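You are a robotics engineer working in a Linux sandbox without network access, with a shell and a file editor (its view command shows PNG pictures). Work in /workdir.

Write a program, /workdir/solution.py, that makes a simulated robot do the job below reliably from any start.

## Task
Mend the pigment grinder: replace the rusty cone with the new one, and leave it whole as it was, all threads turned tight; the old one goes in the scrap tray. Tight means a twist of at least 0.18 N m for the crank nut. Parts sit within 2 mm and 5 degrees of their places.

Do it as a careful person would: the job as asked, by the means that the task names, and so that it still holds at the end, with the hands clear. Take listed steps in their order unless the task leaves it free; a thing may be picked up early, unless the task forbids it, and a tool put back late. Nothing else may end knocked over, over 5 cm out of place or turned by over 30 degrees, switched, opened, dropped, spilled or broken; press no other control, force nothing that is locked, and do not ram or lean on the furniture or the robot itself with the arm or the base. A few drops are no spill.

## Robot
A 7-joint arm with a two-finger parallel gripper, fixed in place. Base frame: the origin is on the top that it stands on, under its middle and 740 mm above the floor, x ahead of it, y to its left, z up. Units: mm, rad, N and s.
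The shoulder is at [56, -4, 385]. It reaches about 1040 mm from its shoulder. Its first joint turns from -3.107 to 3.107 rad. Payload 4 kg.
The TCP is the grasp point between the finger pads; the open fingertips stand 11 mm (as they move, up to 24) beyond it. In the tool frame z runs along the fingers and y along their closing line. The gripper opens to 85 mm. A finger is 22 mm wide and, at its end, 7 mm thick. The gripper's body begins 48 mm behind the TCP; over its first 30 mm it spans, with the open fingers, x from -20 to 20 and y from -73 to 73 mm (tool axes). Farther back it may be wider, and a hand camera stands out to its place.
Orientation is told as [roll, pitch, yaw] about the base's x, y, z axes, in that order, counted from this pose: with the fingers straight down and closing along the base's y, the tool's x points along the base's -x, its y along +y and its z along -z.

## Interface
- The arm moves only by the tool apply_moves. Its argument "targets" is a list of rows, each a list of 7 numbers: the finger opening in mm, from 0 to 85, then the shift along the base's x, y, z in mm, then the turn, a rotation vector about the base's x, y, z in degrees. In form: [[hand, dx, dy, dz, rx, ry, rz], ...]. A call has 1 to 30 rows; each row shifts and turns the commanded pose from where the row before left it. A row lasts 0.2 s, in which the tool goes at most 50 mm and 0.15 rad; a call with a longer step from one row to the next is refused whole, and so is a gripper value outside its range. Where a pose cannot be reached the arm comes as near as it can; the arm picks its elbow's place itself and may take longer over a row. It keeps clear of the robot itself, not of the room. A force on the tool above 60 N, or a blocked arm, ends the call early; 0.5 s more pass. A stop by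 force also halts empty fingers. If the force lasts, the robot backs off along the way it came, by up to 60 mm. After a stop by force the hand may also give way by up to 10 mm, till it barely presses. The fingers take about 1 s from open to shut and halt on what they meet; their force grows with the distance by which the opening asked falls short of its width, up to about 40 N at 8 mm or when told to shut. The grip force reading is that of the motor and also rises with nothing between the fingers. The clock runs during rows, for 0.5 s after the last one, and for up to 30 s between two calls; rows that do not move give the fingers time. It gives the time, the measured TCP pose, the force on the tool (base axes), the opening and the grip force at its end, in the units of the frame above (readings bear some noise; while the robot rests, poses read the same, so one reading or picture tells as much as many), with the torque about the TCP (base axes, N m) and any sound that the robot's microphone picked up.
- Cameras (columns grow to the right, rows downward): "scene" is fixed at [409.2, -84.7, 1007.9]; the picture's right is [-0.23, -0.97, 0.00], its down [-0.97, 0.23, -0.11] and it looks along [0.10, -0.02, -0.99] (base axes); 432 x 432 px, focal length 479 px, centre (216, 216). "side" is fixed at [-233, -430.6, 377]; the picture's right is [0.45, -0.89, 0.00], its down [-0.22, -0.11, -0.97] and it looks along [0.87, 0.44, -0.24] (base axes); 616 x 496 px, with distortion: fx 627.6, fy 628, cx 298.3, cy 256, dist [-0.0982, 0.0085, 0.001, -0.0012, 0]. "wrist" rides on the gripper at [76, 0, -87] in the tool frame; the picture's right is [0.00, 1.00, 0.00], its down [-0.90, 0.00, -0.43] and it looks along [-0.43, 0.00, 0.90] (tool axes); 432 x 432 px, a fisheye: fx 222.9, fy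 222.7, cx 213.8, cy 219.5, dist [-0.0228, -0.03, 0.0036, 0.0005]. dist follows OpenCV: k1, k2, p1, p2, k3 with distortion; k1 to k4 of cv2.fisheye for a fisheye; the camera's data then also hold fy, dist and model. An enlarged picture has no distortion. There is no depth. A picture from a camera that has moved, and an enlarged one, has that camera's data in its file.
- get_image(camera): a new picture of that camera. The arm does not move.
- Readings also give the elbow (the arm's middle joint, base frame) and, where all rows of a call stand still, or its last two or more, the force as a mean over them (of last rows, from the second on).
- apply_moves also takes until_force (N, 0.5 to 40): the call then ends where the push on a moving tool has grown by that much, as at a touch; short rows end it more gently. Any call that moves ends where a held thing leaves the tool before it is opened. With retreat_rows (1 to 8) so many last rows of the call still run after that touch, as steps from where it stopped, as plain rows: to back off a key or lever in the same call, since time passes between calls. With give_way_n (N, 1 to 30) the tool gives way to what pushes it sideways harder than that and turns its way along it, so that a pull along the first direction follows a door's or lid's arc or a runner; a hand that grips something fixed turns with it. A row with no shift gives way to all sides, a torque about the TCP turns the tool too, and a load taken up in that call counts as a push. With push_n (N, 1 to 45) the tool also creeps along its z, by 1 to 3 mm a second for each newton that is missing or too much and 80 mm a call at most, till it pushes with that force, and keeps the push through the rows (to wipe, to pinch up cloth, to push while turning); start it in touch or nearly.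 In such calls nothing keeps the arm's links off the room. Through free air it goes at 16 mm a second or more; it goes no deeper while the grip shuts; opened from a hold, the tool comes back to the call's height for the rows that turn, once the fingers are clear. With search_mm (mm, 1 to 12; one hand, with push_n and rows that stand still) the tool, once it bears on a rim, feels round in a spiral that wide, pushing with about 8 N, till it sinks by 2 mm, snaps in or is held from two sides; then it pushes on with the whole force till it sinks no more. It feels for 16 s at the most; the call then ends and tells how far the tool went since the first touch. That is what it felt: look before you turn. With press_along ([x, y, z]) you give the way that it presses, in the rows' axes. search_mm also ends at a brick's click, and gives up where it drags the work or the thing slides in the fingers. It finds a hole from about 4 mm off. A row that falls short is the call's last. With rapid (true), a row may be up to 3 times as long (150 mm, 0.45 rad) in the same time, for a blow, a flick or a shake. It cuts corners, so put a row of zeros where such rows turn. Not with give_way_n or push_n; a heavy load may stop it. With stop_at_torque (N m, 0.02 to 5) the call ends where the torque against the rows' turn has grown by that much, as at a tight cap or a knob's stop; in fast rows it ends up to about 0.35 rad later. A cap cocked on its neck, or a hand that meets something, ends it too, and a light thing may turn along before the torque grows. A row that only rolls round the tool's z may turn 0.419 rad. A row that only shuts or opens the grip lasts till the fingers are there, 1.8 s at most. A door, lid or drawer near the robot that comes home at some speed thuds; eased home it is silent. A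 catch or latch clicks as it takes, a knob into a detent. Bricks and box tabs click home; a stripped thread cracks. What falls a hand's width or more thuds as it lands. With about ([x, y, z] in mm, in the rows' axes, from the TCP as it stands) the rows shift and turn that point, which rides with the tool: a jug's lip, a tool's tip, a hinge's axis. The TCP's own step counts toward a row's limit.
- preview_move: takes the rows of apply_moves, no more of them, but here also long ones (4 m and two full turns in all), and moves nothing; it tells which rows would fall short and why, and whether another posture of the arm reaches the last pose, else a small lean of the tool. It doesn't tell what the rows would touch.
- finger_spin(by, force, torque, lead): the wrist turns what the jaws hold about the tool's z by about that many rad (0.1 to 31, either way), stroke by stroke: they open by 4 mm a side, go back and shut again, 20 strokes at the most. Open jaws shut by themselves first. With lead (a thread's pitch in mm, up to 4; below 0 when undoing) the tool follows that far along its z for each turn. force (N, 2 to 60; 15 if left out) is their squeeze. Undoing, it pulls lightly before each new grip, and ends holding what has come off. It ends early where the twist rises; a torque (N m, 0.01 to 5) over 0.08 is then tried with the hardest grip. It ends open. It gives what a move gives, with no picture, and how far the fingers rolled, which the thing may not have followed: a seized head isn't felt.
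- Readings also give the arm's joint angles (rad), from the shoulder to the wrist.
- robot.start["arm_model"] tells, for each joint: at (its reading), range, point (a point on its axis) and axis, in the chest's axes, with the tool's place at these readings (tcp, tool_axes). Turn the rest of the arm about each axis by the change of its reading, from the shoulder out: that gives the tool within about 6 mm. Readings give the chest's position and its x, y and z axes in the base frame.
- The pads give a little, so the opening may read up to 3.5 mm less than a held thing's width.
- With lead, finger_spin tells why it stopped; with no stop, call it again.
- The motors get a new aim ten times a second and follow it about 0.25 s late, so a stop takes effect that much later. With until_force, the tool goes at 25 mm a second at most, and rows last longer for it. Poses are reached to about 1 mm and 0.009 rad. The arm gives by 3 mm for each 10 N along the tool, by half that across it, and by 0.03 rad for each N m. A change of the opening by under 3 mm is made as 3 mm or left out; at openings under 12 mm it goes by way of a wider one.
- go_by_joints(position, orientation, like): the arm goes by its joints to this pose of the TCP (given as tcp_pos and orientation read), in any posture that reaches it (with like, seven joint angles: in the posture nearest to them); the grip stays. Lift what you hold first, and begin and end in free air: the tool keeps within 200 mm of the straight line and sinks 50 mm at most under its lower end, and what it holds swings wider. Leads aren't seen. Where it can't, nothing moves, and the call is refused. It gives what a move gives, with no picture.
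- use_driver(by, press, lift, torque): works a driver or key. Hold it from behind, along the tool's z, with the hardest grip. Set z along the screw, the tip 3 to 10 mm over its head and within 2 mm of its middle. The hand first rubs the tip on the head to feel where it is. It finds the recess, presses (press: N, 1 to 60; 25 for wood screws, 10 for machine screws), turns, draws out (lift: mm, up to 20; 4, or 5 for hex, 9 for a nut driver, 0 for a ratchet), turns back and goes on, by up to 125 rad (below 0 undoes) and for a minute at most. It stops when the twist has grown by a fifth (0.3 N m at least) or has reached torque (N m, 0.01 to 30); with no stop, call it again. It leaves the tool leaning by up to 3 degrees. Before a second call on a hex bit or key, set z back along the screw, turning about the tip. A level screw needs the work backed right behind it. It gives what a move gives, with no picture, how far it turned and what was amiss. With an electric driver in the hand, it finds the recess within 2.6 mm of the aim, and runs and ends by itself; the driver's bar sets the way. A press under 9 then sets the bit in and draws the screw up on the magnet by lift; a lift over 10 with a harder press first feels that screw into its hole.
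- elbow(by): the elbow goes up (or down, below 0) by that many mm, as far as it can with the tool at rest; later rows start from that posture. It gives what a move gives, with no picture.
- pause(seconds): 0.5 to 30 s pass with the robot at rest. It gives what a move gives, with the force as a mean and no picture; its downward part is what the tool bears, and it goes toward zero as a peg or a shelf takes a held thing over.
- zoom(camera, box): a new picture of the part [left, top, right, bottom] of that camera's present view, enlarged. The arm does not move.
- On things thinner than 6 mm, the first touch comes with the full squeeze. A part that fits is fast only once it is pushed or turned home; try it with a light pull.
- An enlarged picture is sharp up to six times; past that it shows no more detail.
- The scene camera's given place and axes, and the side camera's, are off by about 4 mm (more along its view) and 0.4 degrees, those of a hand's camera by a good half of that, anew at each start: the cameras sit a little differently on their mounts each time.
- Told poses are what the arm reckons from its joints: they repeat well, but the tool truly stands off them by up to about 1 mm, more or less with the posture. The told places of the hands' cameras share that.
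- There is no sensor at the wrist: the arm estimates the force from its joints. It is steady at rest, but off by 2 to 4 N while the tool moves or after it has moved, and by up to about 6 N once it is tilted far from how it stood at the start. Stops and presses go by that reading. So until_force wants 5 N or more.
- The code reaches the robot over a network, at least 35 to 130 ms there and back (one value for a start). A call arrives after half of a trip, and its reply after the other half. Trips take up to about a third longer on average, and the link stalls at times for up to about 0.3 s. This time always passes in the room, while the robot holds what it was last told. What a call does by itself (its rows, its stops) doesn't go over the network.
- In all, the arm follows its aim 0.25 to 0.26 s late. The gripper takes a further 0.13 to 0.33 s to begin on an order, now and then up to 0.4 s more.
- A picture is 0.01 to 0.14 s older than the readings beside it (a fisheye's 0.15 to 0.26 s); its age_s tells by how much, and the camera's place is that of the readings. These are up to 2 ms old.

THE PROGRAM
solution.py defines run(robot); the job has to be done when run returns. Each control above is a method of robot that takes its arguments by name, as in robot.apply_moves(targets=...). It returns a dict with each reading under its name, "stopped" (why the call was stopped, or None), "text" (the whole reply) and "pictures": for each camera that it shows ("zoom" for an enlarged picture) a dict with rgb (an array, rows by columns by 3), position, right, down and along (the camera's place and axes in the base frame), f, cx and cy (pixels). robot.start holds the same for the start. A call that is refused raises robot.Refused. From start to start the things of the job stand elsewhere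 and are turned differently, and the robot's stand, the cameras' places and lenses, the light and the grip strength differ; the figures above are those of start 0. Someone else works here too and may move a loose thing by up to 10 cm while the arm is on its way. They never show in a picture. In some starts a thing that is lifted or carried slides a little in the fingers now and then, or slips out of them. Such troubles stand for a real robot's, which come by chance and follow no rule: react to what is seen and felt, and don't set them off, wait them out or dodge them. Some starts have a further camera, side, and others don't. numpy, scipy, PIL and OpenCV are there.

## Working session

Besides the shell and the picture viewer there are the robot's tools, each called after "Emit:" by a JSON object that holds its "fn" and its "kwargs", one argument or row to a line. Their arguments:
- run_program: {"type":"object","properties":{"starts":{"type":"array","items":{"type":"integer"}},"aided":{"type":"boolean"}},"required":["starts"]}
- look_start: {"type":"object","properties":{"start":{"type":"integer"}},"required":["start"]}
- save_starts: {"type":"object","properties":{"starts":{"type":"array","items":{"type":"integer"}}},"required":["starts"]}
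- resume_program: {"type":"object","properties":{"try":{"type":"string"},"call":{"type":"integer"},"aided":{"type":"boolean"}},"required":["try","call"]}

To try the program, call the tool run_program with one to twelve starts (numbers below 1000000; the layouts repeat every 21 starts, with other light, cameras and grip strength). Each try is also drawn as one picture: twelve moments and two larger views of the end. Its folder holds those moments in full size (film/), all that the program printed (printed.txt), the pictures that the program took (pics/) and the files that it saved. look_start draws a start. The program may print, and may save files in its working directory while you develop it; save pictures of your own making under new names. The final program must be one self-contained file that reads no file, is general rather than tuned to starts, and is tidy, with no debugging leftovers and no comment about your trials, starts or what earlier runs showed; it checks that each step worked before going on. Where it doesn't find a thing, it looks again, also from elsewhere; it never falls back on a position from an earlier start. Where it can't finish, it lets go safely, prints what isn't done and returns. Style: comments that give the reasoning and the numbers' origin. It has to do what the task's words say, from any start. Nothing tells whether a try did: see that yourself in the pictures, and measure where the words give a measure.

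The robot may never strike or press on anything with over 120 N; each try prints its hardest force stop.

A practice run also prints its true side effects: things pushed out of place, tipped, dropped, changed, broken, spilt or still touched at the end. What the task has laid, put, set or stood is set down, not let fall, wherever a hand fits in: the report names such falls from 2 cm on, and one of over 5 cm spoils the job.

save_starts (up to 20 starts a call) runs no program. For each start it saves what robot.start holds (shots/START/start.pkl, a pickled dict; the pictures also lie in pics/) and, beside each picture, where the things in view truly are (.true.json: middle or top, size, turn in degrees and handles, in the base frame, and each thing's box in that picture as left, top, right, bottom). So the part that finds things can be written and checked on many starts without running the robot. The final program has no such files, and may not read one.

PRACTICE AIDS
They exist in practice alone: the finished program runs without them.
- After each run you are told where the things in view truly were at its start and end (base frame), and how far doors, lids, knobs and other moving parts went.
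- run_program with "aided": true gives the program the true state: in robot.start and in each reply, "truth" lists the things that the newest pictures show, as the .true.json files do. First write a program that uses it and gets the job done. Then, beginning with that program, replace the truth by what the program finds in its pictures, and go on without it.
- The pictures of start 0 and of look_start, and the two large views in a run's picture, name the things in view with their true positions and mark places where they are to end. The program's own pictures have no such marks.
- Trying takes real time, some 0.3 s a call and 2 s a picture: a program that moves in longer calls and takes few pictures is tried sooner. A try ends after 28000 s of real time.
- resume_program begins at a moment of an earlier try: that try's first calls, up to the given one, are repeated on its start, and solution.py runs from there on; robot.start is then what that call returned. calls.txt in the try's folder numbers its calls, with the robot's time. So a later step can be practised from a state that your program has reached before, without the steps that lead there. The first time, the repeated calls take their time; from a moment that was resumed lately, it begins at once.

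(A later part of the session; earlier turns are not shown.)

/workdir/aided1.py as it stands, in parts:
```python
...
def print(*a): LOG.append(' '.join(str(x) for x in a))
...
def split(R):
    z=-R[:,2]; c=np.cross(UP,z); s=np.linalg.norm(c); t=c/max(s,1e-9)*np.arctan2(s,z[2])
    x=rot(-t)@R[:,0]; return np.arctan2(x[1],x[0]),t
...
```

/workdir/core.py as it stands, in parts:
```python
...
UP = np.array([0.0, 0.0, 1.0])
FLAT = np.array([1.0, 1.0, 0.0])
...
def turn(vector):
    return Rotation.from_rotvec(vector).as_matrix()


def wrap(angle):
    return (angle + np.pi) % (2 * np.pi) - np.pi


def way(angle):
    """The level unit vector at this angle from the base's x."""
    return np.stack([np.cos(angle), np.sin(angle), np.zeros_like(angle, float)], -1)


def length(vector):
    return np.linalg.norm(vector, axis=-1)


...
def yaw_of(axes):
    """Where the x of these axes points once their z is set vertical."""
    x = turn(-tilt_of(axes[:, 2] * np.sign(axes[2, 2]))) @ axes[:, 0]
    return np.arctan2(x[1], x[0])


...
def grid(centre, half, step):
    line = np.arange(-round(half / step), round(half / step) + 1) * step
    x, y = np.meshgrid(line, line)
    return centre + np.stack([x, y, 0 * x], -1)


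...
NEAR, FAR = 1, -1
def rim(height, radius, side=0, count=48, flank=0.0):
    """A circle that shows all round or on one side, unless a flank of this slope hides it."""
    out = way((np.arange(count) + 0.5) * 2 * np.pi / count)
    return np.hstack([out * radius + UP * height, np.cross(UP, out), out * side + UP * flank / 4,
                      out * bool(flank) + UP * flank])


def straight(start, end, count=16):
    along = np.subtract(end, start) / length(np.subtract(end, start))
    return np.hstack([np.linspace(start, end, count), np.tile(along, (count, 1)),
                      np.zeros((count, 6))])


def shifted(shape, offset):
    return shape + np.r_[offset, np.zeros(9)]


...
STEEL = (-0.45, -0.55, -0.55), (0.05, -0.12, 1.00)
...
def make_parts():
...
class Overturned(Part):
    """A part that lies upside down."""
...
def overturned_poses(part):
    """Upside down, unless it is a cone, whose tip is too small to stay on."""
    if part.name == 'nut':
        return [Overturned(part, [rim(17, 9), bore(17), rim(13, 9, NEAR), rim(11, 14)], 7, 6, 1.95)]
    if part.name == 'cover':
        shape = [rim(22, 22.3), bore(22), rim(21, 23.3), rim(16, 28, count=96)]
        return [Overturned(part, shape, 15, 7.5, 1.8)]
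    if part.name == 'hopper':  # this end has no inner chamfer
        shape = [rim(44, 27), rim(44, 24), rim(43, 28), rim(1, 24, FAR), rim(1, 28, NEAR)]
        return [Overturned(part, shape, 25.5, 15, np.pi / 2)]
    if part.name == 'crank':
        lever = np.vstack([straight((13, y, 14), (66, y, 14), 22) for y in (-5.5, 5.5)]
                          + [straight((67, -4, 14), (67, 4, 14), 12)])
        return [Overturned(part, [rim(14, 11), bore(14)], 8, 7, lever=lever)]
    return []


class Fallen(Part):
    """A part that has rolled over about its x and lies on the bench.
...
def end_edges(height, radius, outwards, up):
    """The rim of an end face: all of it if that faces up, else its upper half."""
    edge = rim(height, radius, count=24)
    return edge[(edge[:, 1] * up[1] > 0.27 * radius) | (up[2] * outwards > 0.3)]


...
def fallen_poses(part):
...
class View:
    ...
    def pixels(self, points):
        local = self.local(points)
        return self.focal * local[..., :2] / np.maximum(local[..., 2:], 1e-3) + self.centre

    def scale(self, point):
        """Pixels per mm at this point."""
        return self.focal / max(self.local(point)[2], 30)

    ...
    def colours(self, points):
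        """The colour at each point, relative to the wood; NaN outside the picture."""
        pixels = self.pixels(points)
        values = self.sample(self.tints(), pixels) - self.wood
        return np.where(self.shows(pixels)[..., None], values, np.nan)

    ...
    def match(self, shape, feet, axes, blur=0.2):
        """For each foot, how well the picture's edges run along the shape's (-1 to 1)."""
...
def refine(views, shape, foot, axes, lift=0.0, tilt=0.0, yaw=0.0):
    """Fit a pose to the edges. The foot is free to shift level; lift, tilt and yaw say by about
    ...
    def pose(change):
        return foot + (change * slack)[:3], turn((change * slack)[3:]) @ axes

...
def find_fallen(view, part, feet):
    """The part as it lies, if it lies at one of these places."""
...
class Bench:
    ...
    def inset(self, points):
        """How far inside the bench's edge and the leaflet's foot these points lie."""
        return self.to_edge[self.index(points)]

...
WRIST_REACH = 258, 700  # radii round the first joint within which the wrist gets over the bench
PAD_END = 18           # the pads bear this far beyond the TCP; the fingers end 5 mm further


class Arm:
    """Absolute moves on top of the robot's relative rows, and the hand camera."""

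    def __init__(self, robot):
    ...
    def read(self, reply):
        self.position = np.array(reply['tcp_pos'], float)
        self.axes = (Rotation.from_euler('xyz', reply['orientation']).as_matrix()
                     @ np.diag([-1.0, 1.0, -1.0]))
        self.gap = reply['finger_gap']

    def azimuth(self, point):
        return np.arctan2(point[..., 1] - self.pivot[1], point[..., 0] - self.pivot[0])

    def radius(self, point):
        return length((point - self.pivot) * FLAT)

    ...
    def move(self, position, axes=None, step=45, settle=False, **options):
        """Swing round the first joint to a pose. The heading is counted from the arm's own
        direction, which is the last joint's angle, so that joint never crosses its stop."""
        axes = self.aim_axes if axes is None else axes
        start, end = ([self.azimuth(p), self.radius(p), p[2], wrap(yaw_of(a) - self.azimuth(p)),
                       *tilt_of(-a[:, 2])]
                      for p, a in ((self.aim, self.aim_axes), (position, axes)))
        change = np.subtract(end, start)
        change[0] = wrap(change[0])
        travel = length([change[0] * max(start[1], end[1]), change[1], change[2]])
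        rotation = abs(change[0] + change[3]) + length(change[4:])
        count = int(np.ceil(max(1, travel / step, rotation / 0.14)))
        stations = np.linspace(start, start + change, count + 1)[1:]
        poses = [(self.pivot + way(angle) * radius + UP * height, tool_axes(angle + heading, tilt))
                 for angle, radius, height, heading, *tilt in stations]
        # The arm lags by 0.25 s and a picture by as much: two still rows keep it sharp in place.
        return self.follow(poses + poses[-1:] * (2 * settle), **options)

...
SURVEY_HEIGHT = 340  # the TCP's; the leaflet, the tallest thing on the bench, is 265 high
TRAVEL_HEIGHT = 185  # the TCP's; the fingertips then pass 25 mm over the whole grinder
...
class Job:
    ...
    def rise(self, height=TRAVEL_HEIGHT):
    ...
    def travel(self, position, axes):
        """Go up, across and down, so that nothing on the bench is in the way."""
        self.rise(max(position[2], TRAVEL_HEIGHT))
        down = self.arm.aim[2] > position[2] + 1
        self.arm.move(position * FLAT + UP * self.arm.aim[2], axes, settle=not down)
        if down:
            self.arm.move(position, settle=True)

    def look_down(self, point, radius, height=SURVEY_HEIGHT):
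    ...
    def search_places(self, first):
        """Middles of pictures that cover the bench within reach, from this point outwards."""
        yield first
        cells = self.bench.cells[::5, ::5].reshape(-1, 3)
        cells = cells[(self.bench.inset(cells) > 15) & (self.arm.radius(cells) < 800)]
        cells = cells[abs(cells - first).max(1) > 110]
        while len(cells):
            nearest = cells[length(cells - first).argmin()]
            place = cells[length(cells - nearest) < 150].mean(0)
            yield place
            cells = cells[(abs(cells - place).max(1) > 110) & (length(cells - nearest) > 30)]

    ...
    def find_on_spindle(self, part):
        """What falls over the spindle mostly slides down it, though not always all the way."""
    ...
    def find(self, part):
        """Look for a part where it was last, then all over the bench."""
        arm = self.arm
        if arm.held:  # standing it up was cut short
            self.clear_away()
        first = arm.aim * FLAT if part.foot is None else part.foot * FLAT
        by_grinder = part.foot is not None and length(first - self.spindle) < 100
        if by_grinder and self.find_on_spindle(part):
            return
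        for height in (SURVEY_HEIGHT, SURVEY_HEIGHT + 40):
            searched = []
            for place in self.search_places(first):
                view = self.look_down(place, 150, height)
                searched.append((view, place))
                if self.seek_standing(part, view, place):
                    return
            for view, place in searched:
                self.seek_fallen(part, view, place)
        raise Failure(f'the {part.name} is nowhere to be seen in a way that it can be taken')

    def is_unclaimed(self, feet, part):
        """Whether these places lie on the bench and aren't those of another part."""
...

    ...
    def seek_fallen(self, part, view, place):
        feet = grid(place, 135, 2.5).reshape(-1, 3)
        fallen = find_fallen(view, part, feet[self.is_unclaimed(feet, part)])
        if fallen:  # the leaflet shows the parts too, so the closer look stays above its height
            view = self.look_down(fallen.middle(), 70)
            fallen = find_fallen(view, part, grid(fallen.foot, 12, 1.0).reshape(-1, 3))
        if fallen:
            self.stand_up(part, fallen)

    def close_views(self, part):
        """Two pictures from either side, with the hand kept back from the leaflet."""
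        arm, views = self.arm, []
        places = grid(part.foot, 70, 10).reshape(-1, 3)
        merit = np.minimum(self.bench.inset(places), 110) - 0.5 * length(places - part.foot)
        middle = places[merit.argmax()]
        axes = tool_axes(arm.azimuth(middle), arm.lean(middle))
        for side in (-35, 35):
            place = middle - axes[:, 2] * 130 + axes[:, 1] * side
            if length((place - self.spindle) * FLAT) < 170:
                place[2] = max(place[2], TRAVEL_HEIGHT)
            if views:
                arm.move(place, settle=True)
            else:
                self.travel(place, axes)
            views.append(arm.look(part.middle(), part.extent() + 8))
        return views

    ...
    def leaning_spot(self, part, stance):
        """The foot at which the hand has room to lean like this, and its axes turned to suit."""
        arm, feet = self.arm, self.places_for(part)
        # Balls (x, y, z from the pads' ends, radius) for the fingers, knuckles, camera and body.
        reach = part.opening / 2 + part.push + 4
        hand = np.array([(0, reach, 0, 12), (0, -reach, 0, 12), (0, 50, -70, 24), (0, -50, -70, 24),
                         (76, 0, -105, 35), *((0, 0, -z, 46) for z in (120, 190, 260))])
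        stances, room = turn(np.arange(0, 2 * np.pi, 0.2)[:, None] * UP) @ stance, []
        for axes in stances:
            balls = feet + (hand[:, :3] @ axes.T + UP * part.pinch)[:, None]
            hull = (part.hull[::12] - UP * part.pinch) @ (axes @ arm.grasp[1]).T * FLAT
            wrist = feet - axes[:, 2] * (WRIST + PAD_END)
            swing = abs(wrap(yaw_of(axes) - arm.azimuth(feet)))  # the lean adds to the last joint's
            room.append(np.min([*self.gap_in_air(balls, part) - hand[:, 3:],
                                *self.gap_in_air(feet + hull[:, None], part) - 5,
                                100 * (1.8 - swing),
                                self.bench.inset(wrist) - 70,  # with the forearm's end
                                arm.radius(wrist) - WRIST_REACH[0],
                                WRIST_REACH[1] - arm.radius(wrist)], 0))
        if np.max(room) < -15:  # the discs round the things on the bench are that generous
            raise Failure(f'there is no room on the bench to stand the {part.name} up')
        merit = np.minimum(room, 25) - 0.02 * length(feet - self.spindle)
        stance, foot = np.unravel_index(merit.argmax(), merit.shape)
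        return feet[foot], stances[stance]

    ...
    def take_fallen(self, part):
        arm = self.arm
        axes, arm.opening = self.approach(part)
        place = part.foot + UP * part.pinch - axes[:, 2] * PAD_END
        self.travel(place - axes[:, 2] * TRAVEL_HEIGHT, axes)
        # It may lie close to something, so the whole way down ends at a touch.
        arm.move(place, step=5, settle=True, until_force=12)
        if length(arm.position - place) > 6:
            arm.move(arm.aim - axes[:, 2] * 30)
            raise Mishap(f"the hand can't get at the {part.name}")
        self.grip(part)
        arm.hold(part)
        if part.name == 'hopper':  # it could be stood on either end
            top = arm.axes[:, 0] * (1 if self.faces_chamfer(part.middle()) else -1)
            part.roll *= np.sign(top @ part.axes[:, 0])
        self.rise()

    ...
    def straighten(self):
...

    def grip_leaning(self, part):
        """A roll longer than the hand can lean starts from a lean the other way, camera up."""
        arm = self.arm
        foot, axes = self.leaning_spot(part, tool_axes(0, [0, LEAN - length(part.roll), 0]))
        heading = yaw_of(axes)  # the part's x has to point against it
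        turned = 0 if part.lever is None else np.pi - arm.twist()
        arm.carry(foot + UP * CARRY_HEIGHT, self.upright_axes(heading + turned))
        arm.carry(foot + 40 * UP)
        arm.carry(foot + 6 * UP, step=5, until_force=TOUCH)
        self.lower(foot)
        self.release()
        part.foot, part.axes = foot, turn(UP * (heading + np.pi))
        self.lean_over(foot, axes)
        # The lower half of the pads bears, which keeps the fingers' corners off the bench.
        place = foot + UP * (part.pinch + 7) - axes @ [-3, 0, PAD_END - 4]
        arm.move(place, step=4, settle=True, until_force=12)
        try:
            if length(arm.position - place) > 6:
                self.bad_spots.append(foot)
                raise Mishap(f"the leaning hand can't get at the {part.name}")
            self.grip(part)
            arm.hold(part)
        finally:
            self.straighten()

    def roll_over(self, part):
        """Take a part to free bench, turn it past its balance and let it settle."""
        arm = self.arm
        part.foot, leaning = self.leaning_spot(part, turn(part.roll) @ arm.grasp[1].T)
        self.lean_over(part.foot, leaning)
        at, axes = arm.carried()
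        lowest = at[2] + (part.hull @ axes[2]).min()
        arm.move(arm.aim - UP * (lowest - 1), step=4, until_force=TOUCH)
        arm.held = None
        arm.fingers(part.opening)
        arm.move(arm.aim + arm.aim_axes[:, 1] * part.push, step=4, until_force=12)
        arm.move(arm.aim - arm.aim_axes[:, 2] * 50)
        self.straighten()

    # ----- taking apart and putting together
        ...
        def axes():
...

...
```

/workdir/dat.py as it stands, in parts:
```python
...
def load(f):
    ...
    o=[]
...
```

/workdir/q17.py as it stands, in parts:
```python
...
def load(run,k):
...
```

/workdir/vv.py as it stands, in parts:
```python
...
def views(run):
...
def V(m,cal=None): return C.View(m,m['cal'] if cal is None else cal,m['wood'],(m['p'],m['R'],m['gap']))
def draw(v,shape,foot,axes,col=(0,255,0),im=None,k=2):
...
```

View /workdir/o.png

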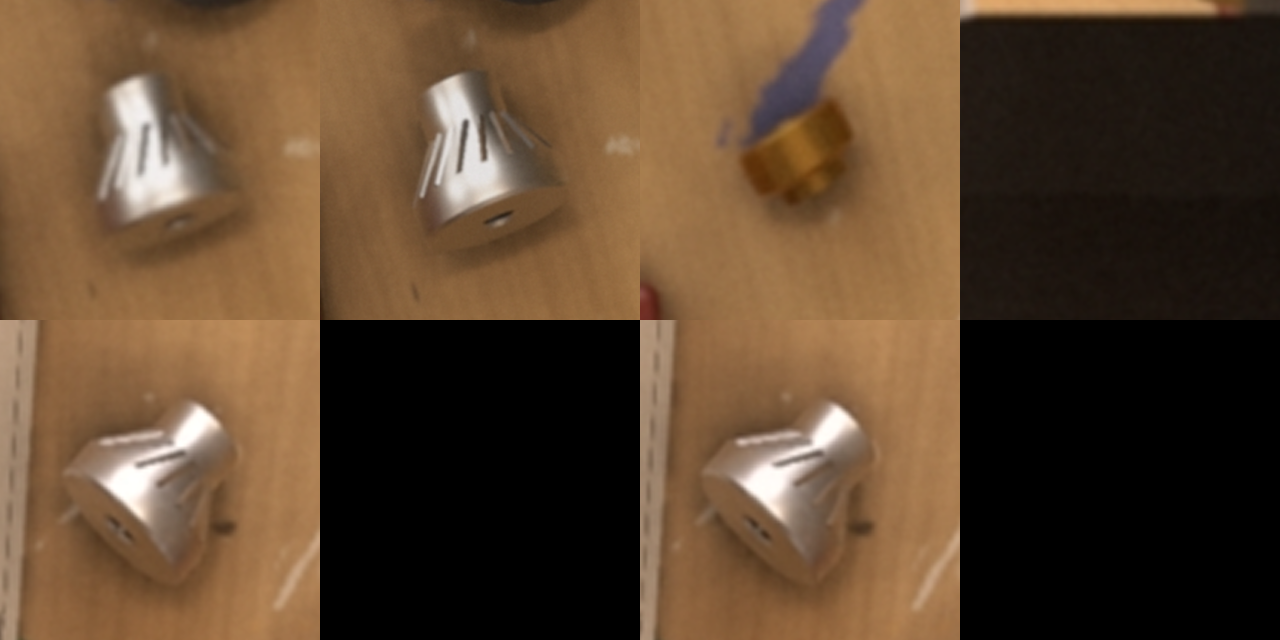

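```bash
cd /workdir && grep -h -n "out of reach" runs/050_start*/log.txt | cut -c1-260 | awk 'NR<=4'; grep -h -c "out of reach" runs/050_start*/log.txt; sed -n '93,99p' runs/050_start0/log.txt | cut -c1-200; grep -h "reach" runs/050_start0/calls.txt | head -3 | cut -c1-600;  grep -h "fallen  v" runs/04[1-4]*/log.txt runs/03*/log.txt | grep -v None | cut -c1-150 | head -50
```

```text
47:  474  .c166 24  (-5.30 251.10 340.70) F (2.60 -1.20 0.70) tz 0.08 gap 42.50 out of reach, approached as far as the arm can: row 4 (row 4: the arm would meet the robot's body; short by 6.
87:  606  .c227 5  (551.00 -109.50 210.80) F (2.90 0.40 0.10) tz -0.04 gap 42.50 out of reach, approached as far as the arm can: row 4 (row 4: joint 6 at its end (1 is at the shoulder); short
93:  801  .c263 25  (-156.00 144.90 340.60) F (-1.00 -1.10 1.00) tz 0.26 gap 42.50 out of reach, approached as far as the arm can: row 14 (row 14: the arm would meet the robot's body; short by 
95:  815  .c265 28  (-156.30 144.40 340.60) F (-1.10 -1.20 1.00) tz 0.25 gap 42.50 out of reach, approached as far as the arm can: row 1 (row 1: the arm would meet the robot's body; short by 29
42
3
0
  801  .c263 25  (-156.00 144.90 340.60) F (-1.00 -1.10 1.00) tz 0.26 gap 42.50 out of reach, approached as far as the arm can: row 14 (row 14: the arm would meet the robot's body; short by 
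  801  fallen  v49 0.66 ([499.9 -124.0 0.0] R(0.0,0.0,y18.1) [-0.0 -1.3 -0.0] 6.97) ((497.00 -124.00 14.00) 90)
  815  .c265 28  (-156.30 144.40 340.60) F (-1.10 -1.20 1.00) tz 0.25 gap 42.50 out of reach, approached as far as the arm can: row 1 (row 1: the arm would meet the robot's body; short by 29
  815  fallen  v64 None None ((497.00 -124.00 14.00) 90)
  815  fallen  v52 0.50 ([431.6 -64.4 0.0] R(0.0,0.0,y-100.4) [-0.0 -1.3 -0.0] 6.97) ((497.00 -124.00 14.00) 90)
  817  .c267 22  (-156.30 144.40 340.60) F (-1.00 -1.20 0.90) tz 0.25 gap 42.50 out of reach, approached as far as the arm can: row 1 (row 1: the arm would meet the robot's body; short by 36
  817  fallen  v65 0.50 ([435.6 -59.4 0.0] R(0.0,0.0,y-11.9) [-0.0 -1.3 -0.0] 6.97) ((497.00 -124.00 14.00) 90)
  412  fallen  v38 0.72 ([713.8 98.6 0.0] R(0.0,0.0,y-113.6) [-0.0 -0.8 -0.0] 20.94) ((714.00 99.00 28.00) 90)
  428  fallen  v51 0.84 ([714.2 98.4 0.0] R(0.0,0.0,y-113.8) [-0.0 -0.8 -0.0] 20.94) ((714.00 99.00 28.00) 90)
  664  fallen  v61 0.74 ([698.5 103.9 0.0] R(0.0,0.0,y65.1) [-0.0 -0.8 -0.0] 20.94) ((698.00 104.00 27.00) 90)
  680  fallen  v74 0.78 ([698.2 103.9 0.0] R(0.0,0.0,y64.8) [-0.0 -0.8 -0.0] 20.94) ((698.00 104.00 27.00) 90)
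  403  fallen  v38 0.74 ([244.2 610.8 0.0] R(0.0,0.0,y-12.2) [-0.0 -0.8 -0.0] 20.94) ((244.00 611.00 28.00) 90)
  417  fallen  v50 0.79 ([245.0 611.0 0.0] R(0.0,0.0,y-12.1) [-0.0 -0.8 -0.0] 20.94) ((244.00 611.00 28.00) 90)
  654  fallen  v60 0.76 ([247.3 614.8 0.0] R(0.0,0.0,y159.4) [-0.0 -0.8 -0.0] 20.94) ((246.00 615.00 28.00) 90)
  666  fallen  v72 0.78 ([246.4 615.0 0.0] R(0.0,0.0,y160.9) [-0.0 -0.8 -0.0] 20.94) ((246.00 615.00 28.00) 90)
  405  fallen  v38 0.85 ([273.1 319.0 0.0] R(0.0,0.0,y-76.6) [-0.0 -0.8 -0.0] 20.94) ((271.00 319.00 28.00) 90)
  419  fallen  v50 0.80 ([271.9 317.9 0.0] R(0.0,0.0,y-76.8) [-0.0 -0.8 -0.0] 20.94) ((271.00 319.00 28.00) 90)
  640  fallen  v60 0.82 ([252.7 313.4 0.0] R(0.0,0.0,y100.5) [-0.0 -0.8 -0.0] 20.94) ((253.00 313.00 27.00) 90)
  652  fallen  v72 0.79 ([255.9 314.5 0.0] R(0.0,0.0,y-80.8) [-0.0 -0.8 -0.0] 20.94) ((253.00 313.00 27.00) 90)
  807  fallen  v74 0.87 ([296.4 283.8 0.0] R(0.0,0.0,y123.1) [-0.0 -0.8 -0.0] 20.94) ((294.00 284.00 28.00) 90)
  819  fallen  v86 0.82 ([295.5 284.0 0.0] R(0.0,0.0,y124.7) [-0.0 -0.8 -0.0] 20.94) ((294.00 284.00 28.00) 90)
  972  fallen  v88 0.84 ([291.5 278.1 0.0] R(0.0,0.0,y137.6) [-0.0 -0.8 -0.0] 20.94) ((290.00 279.00 28.00) 90)
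  986  fallen  v99 0.80 ([291.2 278.8 0.0] R(0.0,0.0,y138.7) [-0.0 -0.8 -0.0] 20.94) ((290.00 279.00 28.00) 90)
 1138  fallen  v101 0.79 ([293.4 281.8 0.0] R(0.0,0.0,y-39.8) [-0.0 -0.8 -0.0] 20.94) ((291.00 282.00 28.00) 90)
 1151  fallen  v112 0.77 ([293.2 282.3 0.0] R(0.0,0.0,y140.8) [-0.0 -0.8 -0.0] 20.94) ((291.00 282.00 28.00) 90)
 1300  fallen  v113 0.80 ([293.6 281.3 0.0] R(0.0,0.0,y165.9) [-0.0 -0.8 -0.0] 20.94) ((292.00 282.00 27.00) 90)
 1312  fallen  v126 0.80 ([293.9 281.6 0.0] R(0.0,0.0,y165.9) [-0.0 -0.8 -0.0] 20.94) ((292.00 282.00 27.00) 90)
 1464  fallen  v128 0.81 ([292.4 279.4 0.0] R(0.0,0.0,y138.0) [-0.0 -0.8 -0.0] 20.94) ((291.00 281.00 28.00) 90)
 1476  fallen  v139 0.74 ([291.8 281.2 0.0] R(0.0,0.0,y-40.8) [-0.0 -0.8 -0.0] 20.94) ((291.00 281.00 28.00) 90)
  433  fallen  v46 0.79 ([277.8 -170.0 0.0] R(0.0,0.0,y-131.0) [-0.0 -0.8 -0.0] 20.94) ((279.00 -171.00 28.00) 90)
  447  fallen  v59 0.84 ([278.2 -170.0 0.0] R(0.0,0.0,y-130.5) [-0.0 -0.8 -0.0] 20.94) ((279.00 -171.00 28.00) 90)
 1121  fallen  v104 0.63 ([545.4 79.8 0.0] R(0.0,0.0,y2.2) [-0.0 -0.8 -0.0] 20.94) ((557.00 107.00 30.00) 90)
  415  fallen  v38 0.71 ([352.1 -44.5 0.0] R(0.0,0.0,y47.3) [-0.0 -0.8 -0.0] 20.94) ((352.00 -44.00 28.00) 90)
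  426  fallen  v51 0.77 ([351.6 -45.3 0.0] R(0.0,0.0,y47.3) [-0.0 -0.8 -0.0] 20.94) ((352.00 -44.00 28.00) 90)
  665  fallen  v61 0.73 ([356.9 -48.5 0.0] R(0.0,0.0,y45.6) [-0.0 -0.8 -0.0] 20.94) ((357.00 -48.00 28.00) 90)
  679  fallen  v74 0.75 ([356.9 -48.5 0.0] R(0.0,0.0,y45.2) [-0.0 -0.8 -0.0] 20.94) ((357.00 -48.00 28.00) 90)
  462  fallen  v38 0.74 ([309.9 234.0 0.0] R(0.0,0.0,y-2.5) [-0.0 -0.8 -0.0] 20.94) ((309.00 234.00 28.00) 90)
  474  fallen  v55 0.79 ([309.2 233.1 0.0] R(0.0,0.0,y-2.4) [-0.0 -0.8 -0.0] 20.94) ((309.00 234.00 28.00) 90)
  311  fallen  v30 0.52 ([591.0 -100.1 0.0] R(0.0,0.0,y-172.8) [-0.0 -0.8 0.1] 5.50) ((494.00 1032.00 -725.00) 0)
  470  fallen  v42 0.51 ([590.9 -90.8 0.0] R(0.0,0.0,y179.0) [-0.0 -0.8 0.1] 5.50) ((494.00 1032.00 -725.00) 0)
  339  fallen  v24 0.78 ([128.5 628.6 0.0] R(0.0,0.0,y-70.5) [0.0 -0.8 -0.1] 5.50) ((155.00 646.00 11.00) 84)
  354  fallen  v38 0.81 ([129.0 628.5 0.0] R(0.0,0.0,y-70.4) [0.0 -0.8 -0.1] 5.50) ((155.00 646.00 11.00) 84)
  675  fallen  v70 0.60 ([108.9 619.6 0.0] R(0.0,0.0,y-169.2) [-0.0 -1.1 -0.0] 12.57) ((98.00 616.00 16.00) 109)
  823  fallen  v82 0.56 ([108.9 619.5 0.0] R(0.0,0.0,y-162.4) [-0.0 -1.1 -0.0] 12.57) ((98.00 616.00 16.00) 109)
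  835  fallen  v95 0.53 ([108.4 619.5 0.0] R(0.0,0.0,y-166.4) [-0.0 -1.1 -0.0] 12.57) ((98.00 616.00 16.00) 109)
  987  fallen  v96 0.64 ([318.5 646.8 0.0] R(0.0,0.0,y-6.1) [-0.0 -1.1 -0.0] 12.57) ((329.00 645.00 15.00) 110)
  998  fallen  v108 0.56 ([318.2 647.0 0.0] R(0.0,0.0,y-7.3) [-0.0 -1.1 -0.0] 12.57) ((329.00 645.00 15.00) 110)
  318  fallen  v24 0.82 ([150.9 685.0 0.0] R(0.0,0.0,y-51.6) [-0.0 -0.0 -0.0] 14.21) ((148.00 686.00 17.00) 175)
  334  fallen  v36 0.79 ([150.4 683.5 0.0] R(0.0,0.0,y-47.2) [-0.0 -0.0 -0.0] 14.21) ((148.00 686.00 17.00) 175)
  539  fallen  v67 0.58 ([474.5 6.0 0.0] R(0.0,0.0,y63.9) [-0.0 -1.1 -0.0] 12.57) ((480.00 17.00 16.00) 109)
  548  fallen  v80 0.60 ([474.4 6.4 0.0] R(0.0,0.0,y69.2) [-0.0 -1.1 -0.0] 12.57) ((480.00 17.00 16.00) 109)
  800  fallen  v97 0.53 ([355.9 20.7 0.0] R(0.0,0.0,y82.7) [-0.0 -1.1 -0.0] 12.57) ((359.00 32.00 20.00) 92)
  372  fallen  v34 0.80 ([597.2 15.8 0.0] R(0.0,0.0,y65.4) [0.0 -0.8 -0.1] 5.50) ((562.00 22.00 11.00) 84)
  388  fallen  v48 0.63 ([596.4 15.7 0.0] R(0.0,0.0,y63.9) [0.0 -0.8 -0.1] 5.50) ((562.00 22.00 11.00) 84)
  330  fallen  v24 0.75 ([312.0 298.5 0.0] R(0.0,0.0,y-24.7) [-0.0 -0.0 -0.0] 14.21) ((312.00 298.00 8.00) 166)
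  341  fallen  v37 0.80 ([312.0 298.0 0.0] R(0.0,0.0,y-24.7) [-0.0 -0.0 -0.0] 14.21) ((312.00 298.00 8.00) 166)
  323  fallen  v24 0.89 ([182.7 697.0 0.0] R(0.0,0.0,y-77.6) [-0.0 -0.0 -0.0] 14.21) ((180.00 695.00 13.00) 165)
```

```bash
cd /workdir && sed -n '100,132p' runs/050_start0/log.txt | cut -c1-250 | awk 'NR<=9 || NR>27'; python - <<'E'
from vv import *
M=views('050_start0')
for n in list(range(23,42)):
    m=M[n]; print(n,m['tag'],np.round(m['p']),np.round(m['point']),m['clock'])
E
```

```text
  817  > stand_up nut nut q None
  817   > take_fallen nut q None
  819    .c269 24  (-156.30 144.40 340.60) F (-1.00 -1.20 0.90) tz 0.24 gap 37.70 out of reach, approached as far as the arm can: row 1 (row 1: the arm would meet the robot's body; short by 30
  820    .c270 26  (-156.30 144.40 340.60) F (-1.10 -1.20 0.90) tz 0.23 gap 37.70 out of reach, approached as far as the arm can: row 1 (row 1: the arm would meet the robot's body; short by 31
  822    .c271 30 until_f=12 (-151.70 153.50 335.70) F (0.00 0.50 1.70) tz 0.33 gap 37.70 out of reach, approached as far as the arm can: row 4 (row 4: the arm would meet the robot's body; short by 3.
  823    .c272 1  (-151.70 153.60 335.70) F (0.10 0.50 1.70) tz 0.32 gap 37.70 out of reach, approached as far as the arm can: row 1 (row 1: the arm would meet the robot's body; short by 30
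  823    !! Mishap the hand can't get at the nut
  823 > find nut q (0.75 0.04 1.04 -0.00)
  823  > find_on_spindle nut q (0.75 0.04 1.04 -0.00)
  910  .c299 1  (-151.70 153.60 335.70) F (0.10 0.50 1.70) tz 0.33 gap 37.70 out of reach, approached as far as the arm can: row 1 (row 1: the arm would meet the robot's body; short by 4.
  910  .c300 30  (-151.70 153.60 335.70) F (0.10 0.50 1.70) tz 0.33 gap 37.70 out of reach, approached as far as the arm can: row 1 (row 1: the arm would meet the robot's body; short by 23
  922  .c302 1  (-151.70 153.60 335.70) F (0.10 0.60 1.70) tz 0.32 gap 37.70 out of reach, approached as far as the arm can: row 1 (row 1: the arm would meet the robot's body; short by 4.
 1070  .c321 23  (-16.10 248.40 336.10) F (1.50 0.50 1.60) tz 0.24 gap 37.70 out of reach, approached as far as the arm can: row 4 (row 4: the arm would meet the robot's body; short by 10
 1070  fallen  v69 None None ((497.00 -124.00 14.00) 90)
 1070  fallen  v70 None None ((497.00 -124.00 14.00) 90)
23 find.<lambda> [596. -95. 340.] [ 645. -104.    0.] 228.0
24 close_views.seek_standing [657. -47. 133.] [ 652. -102.   11.] 247.3
25 close_views.seek_standing [ 647. -117.  134.] [ 652. -102.   11.] 248.9
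26 find.<lambda> [612.  37. 341.] [662.  40.   0.] 258.3
27 close_views.seek_standing [582. 168. 137.] [581. 126.  11.] 283.7
28 close_views.seek_standing [598. 104. 134.] [581. 126.  11.] 285.3
29 find.<lambda> [415. -70. 340.] [464. -80.   0.] 294.5
30 find.<lambda> [697. -64. 340.] [809. -76.   0.] 314.3
31 find.<lambda> [423.  42. 341.] [473.  48.   0.] 329.9
32 find.<lambda> [693.  96. 340.] [803. 113.   0.] 351.8
33 find.<lambda> [661. 220. 340.] [737. 246.   0.] 367.0
34 find.<lambda> [303. -91. 340.] [282. -84.   0.] 385.2
35 find.<lambda> [309.  73. 340.] [278.  64.   0.] 401.1
36 find.<lambda> [ 185. -227.  340.] [ 117. -104.    0.] 419.1
37 find.<lambda> [231. 196. 341.] [137.  88.   0.] 437.1
38 find.<lambda> [129. 251. 341.] [126. 241.   0.] 455.1
39 find.<lambda> [ -5. 251. 341.] [ -19. -174.    0.] 473.9
40 seek_fallen.find [604. -94. 340.] [ 653. -102.   14.] 491.4
41 find.<lambda> [470. -93. 340.] [ 519. -104.    0.] 530.3
```

```bash
cd /workdir && python - <<'E'
s=open('core.py').read()
def rep(old,new):
    global s
    assert s.count(old)==1,(s.count(old),old)
    s=s.replace(old,new)
rep('''        """Swing round the first joint to a pose. The heading is counted from the arm's own
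        direction, which is the last joint's angle, so that joint never crosses its stop."""
''','''        """Swing round the first joint to a pose, never by way of the robot's back. The heading is
        counted from the arm's own direction, like the last joint's angle, which has a stop too."""
''')
rep("""        change[0] = wrap(change[0])
""","")
rep('''        """Go up, across and down, so that nothing on the bench is in the way."""
        self.rise(max(position[2], TRAVEL_HEIGHT))
        down = self.arm.aim[2] > position[2] + 1
        self.arm.move(position * FLAT + UP * self.arm.aim[2], axes, settle=not down)
        if down:
            self.arm.move(position, settle=True)
''','''        """Go up, across and down, clear of what is on the bench. Tells whether it got there."""
        arm = self.arm
        self.rise(max(position[2], TRAVEL_HEIGHT))
        down = arm.aim[2] > position[2] + 1
        arm.move(position * FLAT + UP * arm.aim[2], axes, settle=not down)
        if down and length((arm.position - position) * FLAT) < 40:
            arm.move(position, axes, settle=True)
        return length(arm.position - position) < 10
''')
rep('''        cells = self.bench.cells[::5, ::5].reshape(-1, 3)
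        cells = cells[(self.bench.inset(cells) > 15) & (self.arm.radius(cells) < 800)]
        cells = cells[abs(cells - first).max(1) > 110]
''','''        arm, cells = self.arm, self.bench.cells[::5, ::5].reshape(-1, 3)
        ahead = (cells - arm.pivot) @ way(arm.azimuth(self.spindle))
        cells = cells[(self.bench.inset(cells) > 15) & (ahead > 80) & (arm.radius(cells) < 800)]
        cells = cells[abs(cells - first).max(1) > 110]
''')
rep('''        by_grinder = part.foot is not None and length(first - self.spindle) < 100
        if by_grinder and self.find_on_spindle(part):
            return
        for height in (SURVEY_HEIGHT, SURVEY_HEIGHT + 40):
            searched = []
            for place in self.search_places(first):
''','''        rounds = [(self.search_places(first), SURVEY_HEIGHT + higher) for higher in (0, 40)]
        if part.foot is not None:
            if length(first - self.spindle) < 100 and self.find_on_spindle(part):
                return
            rounds.insert(0, ([first], SURVEY_HEIGHT))
        for places, height in rounds:
            searched = []
            for place in places:
''')
rep('''        fallen = find_fallen(view, part, feet[self.is_unclaimed(feet, part)])
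''','''        beside = length(feet - self.spindle) > 58  # the base has brass and steel on it too
        fallen = find_fallen(view, part, feet[self.is_unclaimed(feet, part) & beside])
''')
rep('''        for side in (-35, 35):
            place = middle - axes[:, 2] * 130 + axes[:, 1] * side
            if length((place - self.spindle) * FLAT) < 170:
                place[2] = max(place[2], TRAVEL_HEIGHT)
            if views:
                arm.move(place, settle=True)
            else:
                self.travel(place, axes)
''','''        there = False
        for side in (-35, 35):
            place = middle - axes[:, 2] * 130 + axes[:, 1] * side
            if length((place - self.spindle) * FLAT) < 170:
                place[2] = max(place[2], TRAVEL_HEIGHT)
            there = arm.move(place, settle=True) if there else self.travel(place, axes)
''')
rep('''                self.travel(place, axes)
                arrived = True
''','''                arrived = self.travel(place, axes)
''')
rep('''        self.travel(place - axes[:, 2] * TRAVEL_HEIGHT, axes)
        # It may lie close to something, so the whole way down ends at a touch.
        arm.move(place, step=5, settle=True, until_force=12)
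''','''        if self.travel(place - axes[:, 2] * TRAVEL_HEIGHT, axes):
            arm.move(place, step=5, settle=True, until_force=12)  # it may lie close to something
''')
rep('''    if part.name == 'hopper':  # this end has no inner chamfer
        shape = [rim(44, 27), rim(44, 24), rim(43, 28), rim(1, 24, FAR), rim(1, 28, NEAR)]
        return [Overturned(part, shape, 25.5, 15, np.pi / 2)]
''','')
rep('''"""Upside down, unless it is a cone, whose tip is too small to stay on."""''',
    '''"""Upside down. A cone's tip is too small to stay on, and the hopper rolls off on its flank."""''')
rep('''        # Balls (x, y, z from the pads' ends, radius) for the fingers, knuckles, camera and body.
        reach = part.opening / 2 + part.push + 4
        hand = np.array([(0, reach, 0, 12), (0, -reach, 0, 12), (0, 50, -70, 24), (0, -50, -70, 24),
                         (76, 0, -105, 35), *((0, 0, -z, 46) for z in (120, 190, 260))])
''','''        reach = part.opening / 2 + part.push + 4
        hand = np.array([(0, reach, 0, 12), (0, -reach, 0, 12), *HAND])
        circle = way(np.arange(6.0)) * part.radius
''')
rep('''            hull = (part.hull[::12] - UP * part.pinch) @ (axes @ arm.grasp[1]).T * FLAT
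''','''            hull = (part.hull[::12] - UP * part.pinch) @ (axes @ arm.grasp[1]).T
            # Once let go, it settles towards the side to which the hand leans.
            hull = np.vstack([hull, circle, circle - axes[:, 2] * part.radius]) * FLAT
''')
rep('''PAD_END = 18           # the pads bear this far beyond the TCP; the fingers end 5 mm further
''','''PAD_END = 18           # the pads bear this far beyond the TCP; the fingers end 5 mm further
# Balls (x, y, z from the pads' ends, radius) round the knuckles, the hand camera, the bar that
# stands out behind it, and the body.
HAND = ((0, 50, -70, 24), (0, -50, -70, 24), (80, 0, -118, 22), (66, 26, -172, 24),
        (66, -26, -172, 24), (0, 0, -120, 50), (0, 0, -190, 46), (0, 0, -260, 46))
''')
rep('''        arm.move(arm.aim - arm.aim_axes[:, 2] * 50)
        self.straighten()
''','''        self.straighten()
''')
open('core.py','w').write(s)
E
cat q18.py; cat > r6.py <<'E'
from vv import *
from core import *
import core
P=make_parts(); ims=[]
def crop(v,im,at,half,k=2):
    c=(v.pixels(at)+.5)*k; h=half*v.scale(at)*k
    A=np.array([[320/(2*h),0,160-c[0]*320/(2*h)],[0,320/(2*h),160-c[1]*320/(2*h)]])
    return cv2.warpAffine(im,A,(320,320),flags=cv2.INTER_CUBIC)
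import glob,re
E=[]
for f in sorted(glob.glob('runs/0[345]*/views.pkl')):
    M=pickle.load(open(f,'rb'))
    for n,m in enumerate(M):
        for i,name in enumerate(('rusty cone','new cone')):
            t=m['truth'].get(name)
            if t and 100<t['tilt']<120 and not m['held'] and ('fallen' in m['tag'] or m['tag'].startswith('find.')) and length((m['point']-t['centre'])*FLAT)<110 and t['centre'][2]>0:
                m=dict(m); m['rgb']=cv2.imdecode(m['rgb'],1); E.append((f.split('/')[1],n,i,m,t)); print(f,n,name,m['tag'],t['centre'])
pickle.dump(E,open('cones.pkl','wb'))
E
python r6.py
```

```text
import glob,pickle,sys,numpy as np
base=open('core.py').read().replace("        if np.max(room) < -15:","        self._room=np.max(room)\n        if np.max(room) < -15:")
G={'__name__':'x'}; exec(base+open('tail.py').read(),G)
st=pickle.load(open('shots/0/start.pkl','rb'))
class R: start=st
def one(run):
    row=[]
    for name,k in (('nut',2),('cover',4),('hopper',5),('cover',8),('nut',10)):
        f=glob.glob(f'{run}/state_{k}_call*.txt')
        if not f: continue
        j=G['_load'](R,open(f[0]).read())
        p=getattr(j,name); j.lose(p); f=G['overturned_poses'](p)[0]; q=[]
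        for lean in (0.86-G['length'](f.roll),0.86):
            S=G['tool_axes'](0,[0,lean,0]); j.arm.grasp=(np.zeros(3),G['tool_axes'](0).T); j._room=-99
            try: foot,ax=j.leaning_spot(f,S); q.append('%d(r%d s%d)'%(j._room,j.arm.radius(foot),np.degrees(G['wrap'](G['yaw_of'](ax)-j.arm.azimuth(foot)))))
            except G['Failure']: q.append('%d'%j._room)
        row.append('%s %s'%(name[:3],','.join(q)))
    return run[-7:]+' '+' | '.join(row)
if __name__=='__main__':
    from multiprocessing import Pool
    for l in Pool(2).imap(one,sys.argv[1:]): print(l,flush=True)
runs/043_start12/views.pkl 70 rusty cone find.<lambda> [98.0, 616.0, 16.0]
runs/043_start12/views.pkl 81 rusty cone seek_fallen.find [98.0, 616.0, 16.0]
runs/043_start12/views.pkl 84 rusty cone find.<lambda> [98.0, 616.0, 16.0]
runs/043_start12/views.pkl 95 rusty cone seek_fallen.find [98.0, 616.0, 16.0]
runs/043_start12/views.pkl 96 rusty cone find.<lambda> [329.0, 645.0, 15.0]
runs/043_start12/views.pkl 108 rusty cone seek_fallen.find [329.0, 645.0, 15.0]
runs/043_start4/views.pkl 67 rusty cone find.<lambda> [480.0, 17.0, 16.0]
runs/043_start4/views.pkl 80 rusty cone seek_fallen.find [480.0, 17.0, 16.0]
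runs/050_start0/views.pkl 223 new cone find.<lambda> [454.0, -123.0, 16.0]
runs/050_start0/views.pkl 236 new cone seek_fallen.find [454.0, -123.0, 16.0]
runs/050_start0/views.pkl 237 new cone find.<lambda> [454.0, -123.0, 16.0]
runs/050_start11/views.pkl 132 new cone find.<lambda> [346.0, 345.0, 16.0]
runs/050_start11/views.pkl 147 new cone seek_fallen.find [346.0, 345.0, 16.0]
runs/050_start11/views.pkl 148 new cone find.<lambda> [346.0, 345.0, 16.0]
runs/050_start11/views.pkl 163 new cone seek_fallen.find [346.0, 345.0, 16.0]
```

```bash
cd /workdir && cat > r7.py <<'E'
from vv import *
from core import *
import sys
P=make_parts(); E=pickle.load(open('cones.pkl','rb')); ims=[]
def crop(v,im,at,half,k=2):
    c=(v.pixels(at)+.5)*k; h=half*v.scale(at)*k
    A=np.array([[255/(2*h),0,127-c[0]*255/(2*h)],[0,255/(2*h),127-c[1]*255/(2*h)]])
    return cv2.warpAffine(im,A,(255,255),flags=cv2.INTER_CUBIC)
for run,n,i,m,t in E:
    v=V(m); at=np.array(t['centre']); pose=fallen_poses(P[i])[0]
    best=(-1,)
    for yaw in np.arange(0,6.28,0.06):
        ax=turn(UP*yaw)
        # centre of the box lies 12 mm along the cone's axis from the grip
        for sgn in (1,-1):
            feet=grid(at*FLAT+sgn*11.3*ax[:,0],2,1).reshape(-1,3); sc=v.match(pose.shape,feet,ax,0.8)
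            if sc.max()>best[0]: best=(sc.max(),feet[sc.argmax()],ax,sgn)
    foot,ax=refine([v],pose.shape,best[1],best[2],yaw=0.05)
    f=find_fallen(v,P[i],grid(at*FLAT,100 if m['tag'].startswith('find') else 24,2.5 if m['tag'].startswith('find') else 1.0).reshape(-1,3))
    cols=[np.round(np.nanmedian(v.colours(foot+(pose.face+[x*best[3]*-1,0,-0.55*x*(x>4)])@ax.T),0),2) for x in (0,8,16,24)]
    print(run,n,round(best[0],2),best[3],round(v.match(pose.shape,foot,ax,0.3)[0],2),f and (round(v.match(f.shape,f.foot,f.axes,0.3)[0],2),round(length(f.foot-foot),1),round(np.degrees(wrap(yaw_of(f.axes)-yaw_of(ax))))),*cols)
    ims.append(crop(v,draw(v,pose.shape,foot,ax,k=4),at,32,4))
cv2.imwrite('o.png',np.vstack([np.hstack(ims[k:k+5]) for k in (0,5,10)])[...,::-1])
E
python r7.py
```

```text
043_start12 70 0.65 -1 0.65 (np.float64(0.65), np.float64(0.0), 0) [ 0.26 -0.03 -0.82] [ 0.29 -0.02 -0.57] [ 0.27 -0.02 -0.69] [ 0.25 -0.06 -0.64]
043_start12 81 0.69 -1 0.45 (np.float64(0.54), np.float64(1.4), 2) [ 0.28 -0.03 -0.73] [ 0.31  0.01 -0.57] [ 0.25 -0.03 -0.69] [ 0.27 -0.02 -0.61]
043_start12 84 0.72 -1 0.69 (np.float64(0.7), np.float64(0.1), 0) [ 0.27 -0.04 -0.78] [ 0.29 -0.   -0.56] [ 0.26 -0.01 -0.7 ] [ 0.26 -0.02 -0.63]
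043_start12 95 0.71 -1 0.47 None [ 0.27 -0.01 -0.55] [ 0.31  0.01 -0.52] [ 0.26 -0.03 -0.67] [ 0.27 -0.03 -0.57]
043_start12 96 0.62 -1 0.64 (np.float64(0.64), np.float64(0.1), 0) [ 0.27 -0.02 -0.58] [ 0.31  0.03 -0.57] [ 0.29  0.   -0.7 ] [ 0.3   0.01 -0.59]
043_start12 108 0.68 -1 0.51 None [ 0.27 -0.03 -0.55] [ 0.31  0.02 -0.6 ] [ 0.28 -0.01 -0.75] [ 0.3   0.01 -0.56]
043_start4 67 0.61 -1 0.58 (np.float64(0.6), np.float64(0.5), 2) [ 0.34  0.06 -1.02] [ 0.28 -0.02 -0.65] [ 0.26 -0.02 -0.72] [ 0.25 -0.05 -0.72]
043_start4 80 0.73 -1 0.59 (np.float64(0.64), np.float64(0.5), 0) [ 0.33  0.03 -0.82] [ 0.29 -0.01 -0.57] [ 0.24 -0.08 -0.7 ] [ 0.27 -0.03 -0.64]
050_start0 223 0.49 -1 0.48 None [-0.15 -0.29  0.26] [-0.25 -0.4   0.65] [-0.22 -0.38  0.24] [-0.17 -0.32 -0.1 ]
050_start0 236 0.47 -1 0.37 None [-0.17 -0.31  0.25] [-0.26 -0.42  0.65] [-0.24 -0.4   0.48] [-0.24 -0.38  0.58]
050_start0 237 0.48 -1 0.49 None [-0.13 -0.27  0.27] [-0.26 -0.41  0.74] [-0.22 -0.38  0.31] [-0.18 -0.32  0.02]
050_start11 132 0.52 -1 0.52 (np.float64(0.51), np.float64(0.1), 0) [-0.13 -0.27  0.39] [-0.17 -0.33  0.48] [-0.16 -0.33  0.31] [-0.19 -0.35  0.66]
050_start11 147 0.56 -1 0.5 None [-0.08 -0.22  0.14] [-0.16 -0.32  0.47] [-0.13 -0.29  0.23] [-0.19 -0.36  0.68]
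050_start11 148 0.52 -1 0.51 (np.float64(0.51), np.float64(0.5), -3) [-0.08 -0.21  0.14] [-0.15 -0.31  0.35] [-0.1  -0.26  0.03] [-0.14 -0.29  0.24]
050_start11 163 0.56 -1 0.49 None [-0.11 -0.25  0.2 ] [-0.15 -0.31  0.35] [-0.13 -0.29  0.2 ] [-0.17 -0.34  0.56]
```

View /workdir/o.png

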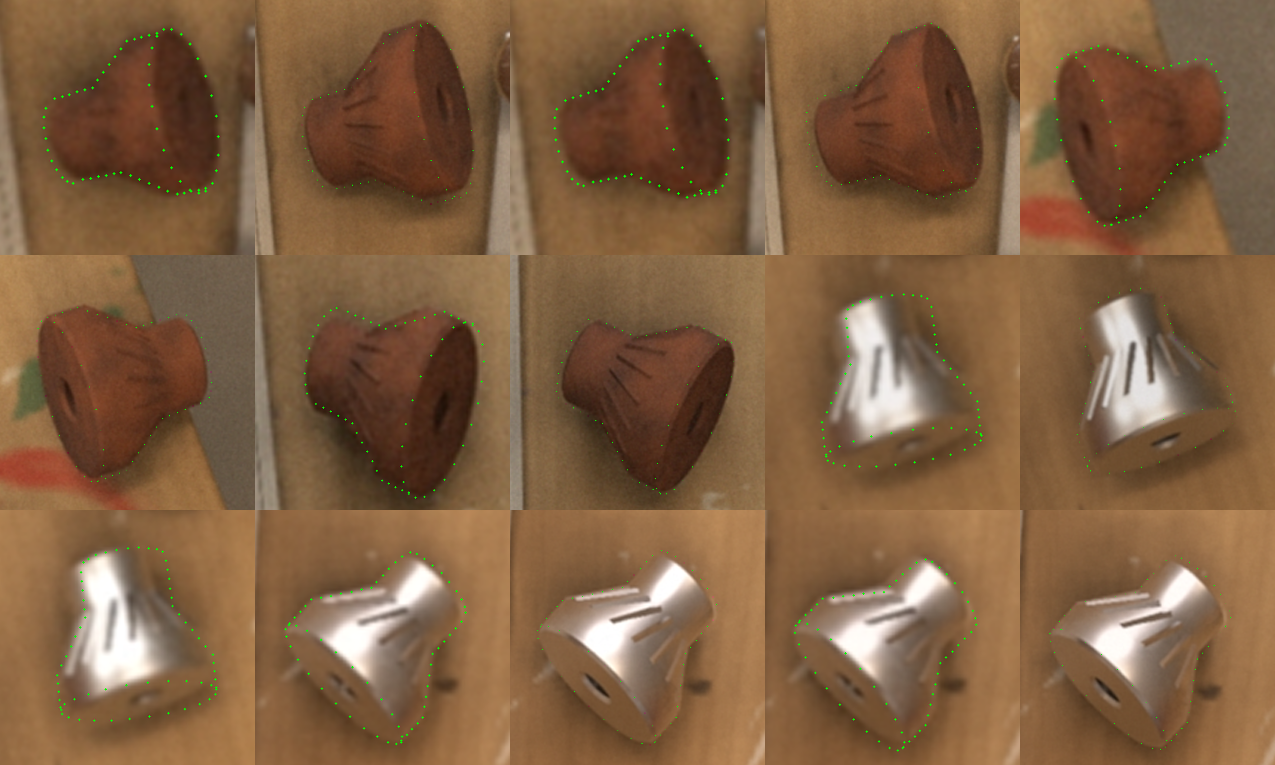

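```bash
cd /workdir && cat > r8.py <<'E'
from vv import *
from core import *
import sys
P=make_parts(); E=pickle.load(open('cones.pkl','rb'))
def make(x,bore=True):
    z0,r0,z1,r1,z2,r2,z3,r3,ang,dz=x
    profile=[(z0,r0),(z1,r1),(z2,r2),(z3,r3)]
    up=[0,np.sin(ang),np.cos(ang)]
    edges=[end_edges(*profile[0],-1,up),end_edges(*profile[-1],1,up)]
    edges+=[straight((r*s,0,z+1),(nr*s,0,nz-1),n) for ((z,r),(nz,nr)),n in zip(zip(profile,profile[1:]),(4,7,5)) for s in(-1,1)]
    if bore: edges.append(rim(0,5,count=12))
    p=Fallen('c',STEEL,edges,[rim(*c) for c in profile],up,UP,(0,0,5),40,1.3); p.shape=shifted(p.shape,UP*dz); return p
x=np.array([0,19.7,8,19.7,23,11,34,10.7,1.9,0]); S=[]
for run,n,i,m,t in E:
    v=V(m); at=np.array(t['centre']); pose=make(x); best=(-1,)
    for yaw in np.arange(0,6.28,0.06):
        ax=turn(UP*yaw); feet=grid(at*FLAT-11.3*ax[:,0],2,1).reshape(-1,3); sc=v.match(pose.shape,feet,ax,0.8)
        if sc.max()>best[0]: best=(sc.max(),feet[sc.argmax()],ax)
    S.append([v,best[1],best[2]])
def total(x,upd=False):
    p=make(x); out=[]
    for s in S:
        v,f,ax=s; best=(-1,)
        for d in (-0.03,0,0.03):
            a=turn(UP*d)@ax; feet=grid(f,1.2,0.4).reshape(-1,3); sc=v.match(p.shape,feet,a,0.4)
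            if sc.max()>best[0]: best=(sc.max(),feet[sc.argmax()],a)
        out.append(best[0])
        if upd: s[1:]=best[1:]
    return np.array(out)
print(np.round(total(x,True),2))
step=np.array([.5,.5,1,.4,1,.4,.5,.4,.02,1]); cur=total(x,True).mean()
for it in range(5):
    for k in range(10):
        for sg in (1,-1):
            y=x.copy(); y[k]+=sg*step[k]; t=total(y).mean()
            if t>cur+0.002: x=y; cur=total(x,True).mean(); break
print(np.round(x,2),np.round(total(x),2))
E
time python r8.py
```

```text
[0.61 0.58 0.67 0.56 0.64 0.56 0.62 0.6  0.47 0.4  0.46 0.5  0.51 0.51
 0.54]
[ 0.  19.2  9.  19.7 24.  11.  33.5  9.9  1.9  0. ] [0.66 0.65 0.7  0.67 0.72 0.72 0.69 0.67 0.46 0.44 0.43 0.57 0.59 0.57
 0.63]
real	0m9.231s
user	0m9.228s
sys	0m0.169s
```

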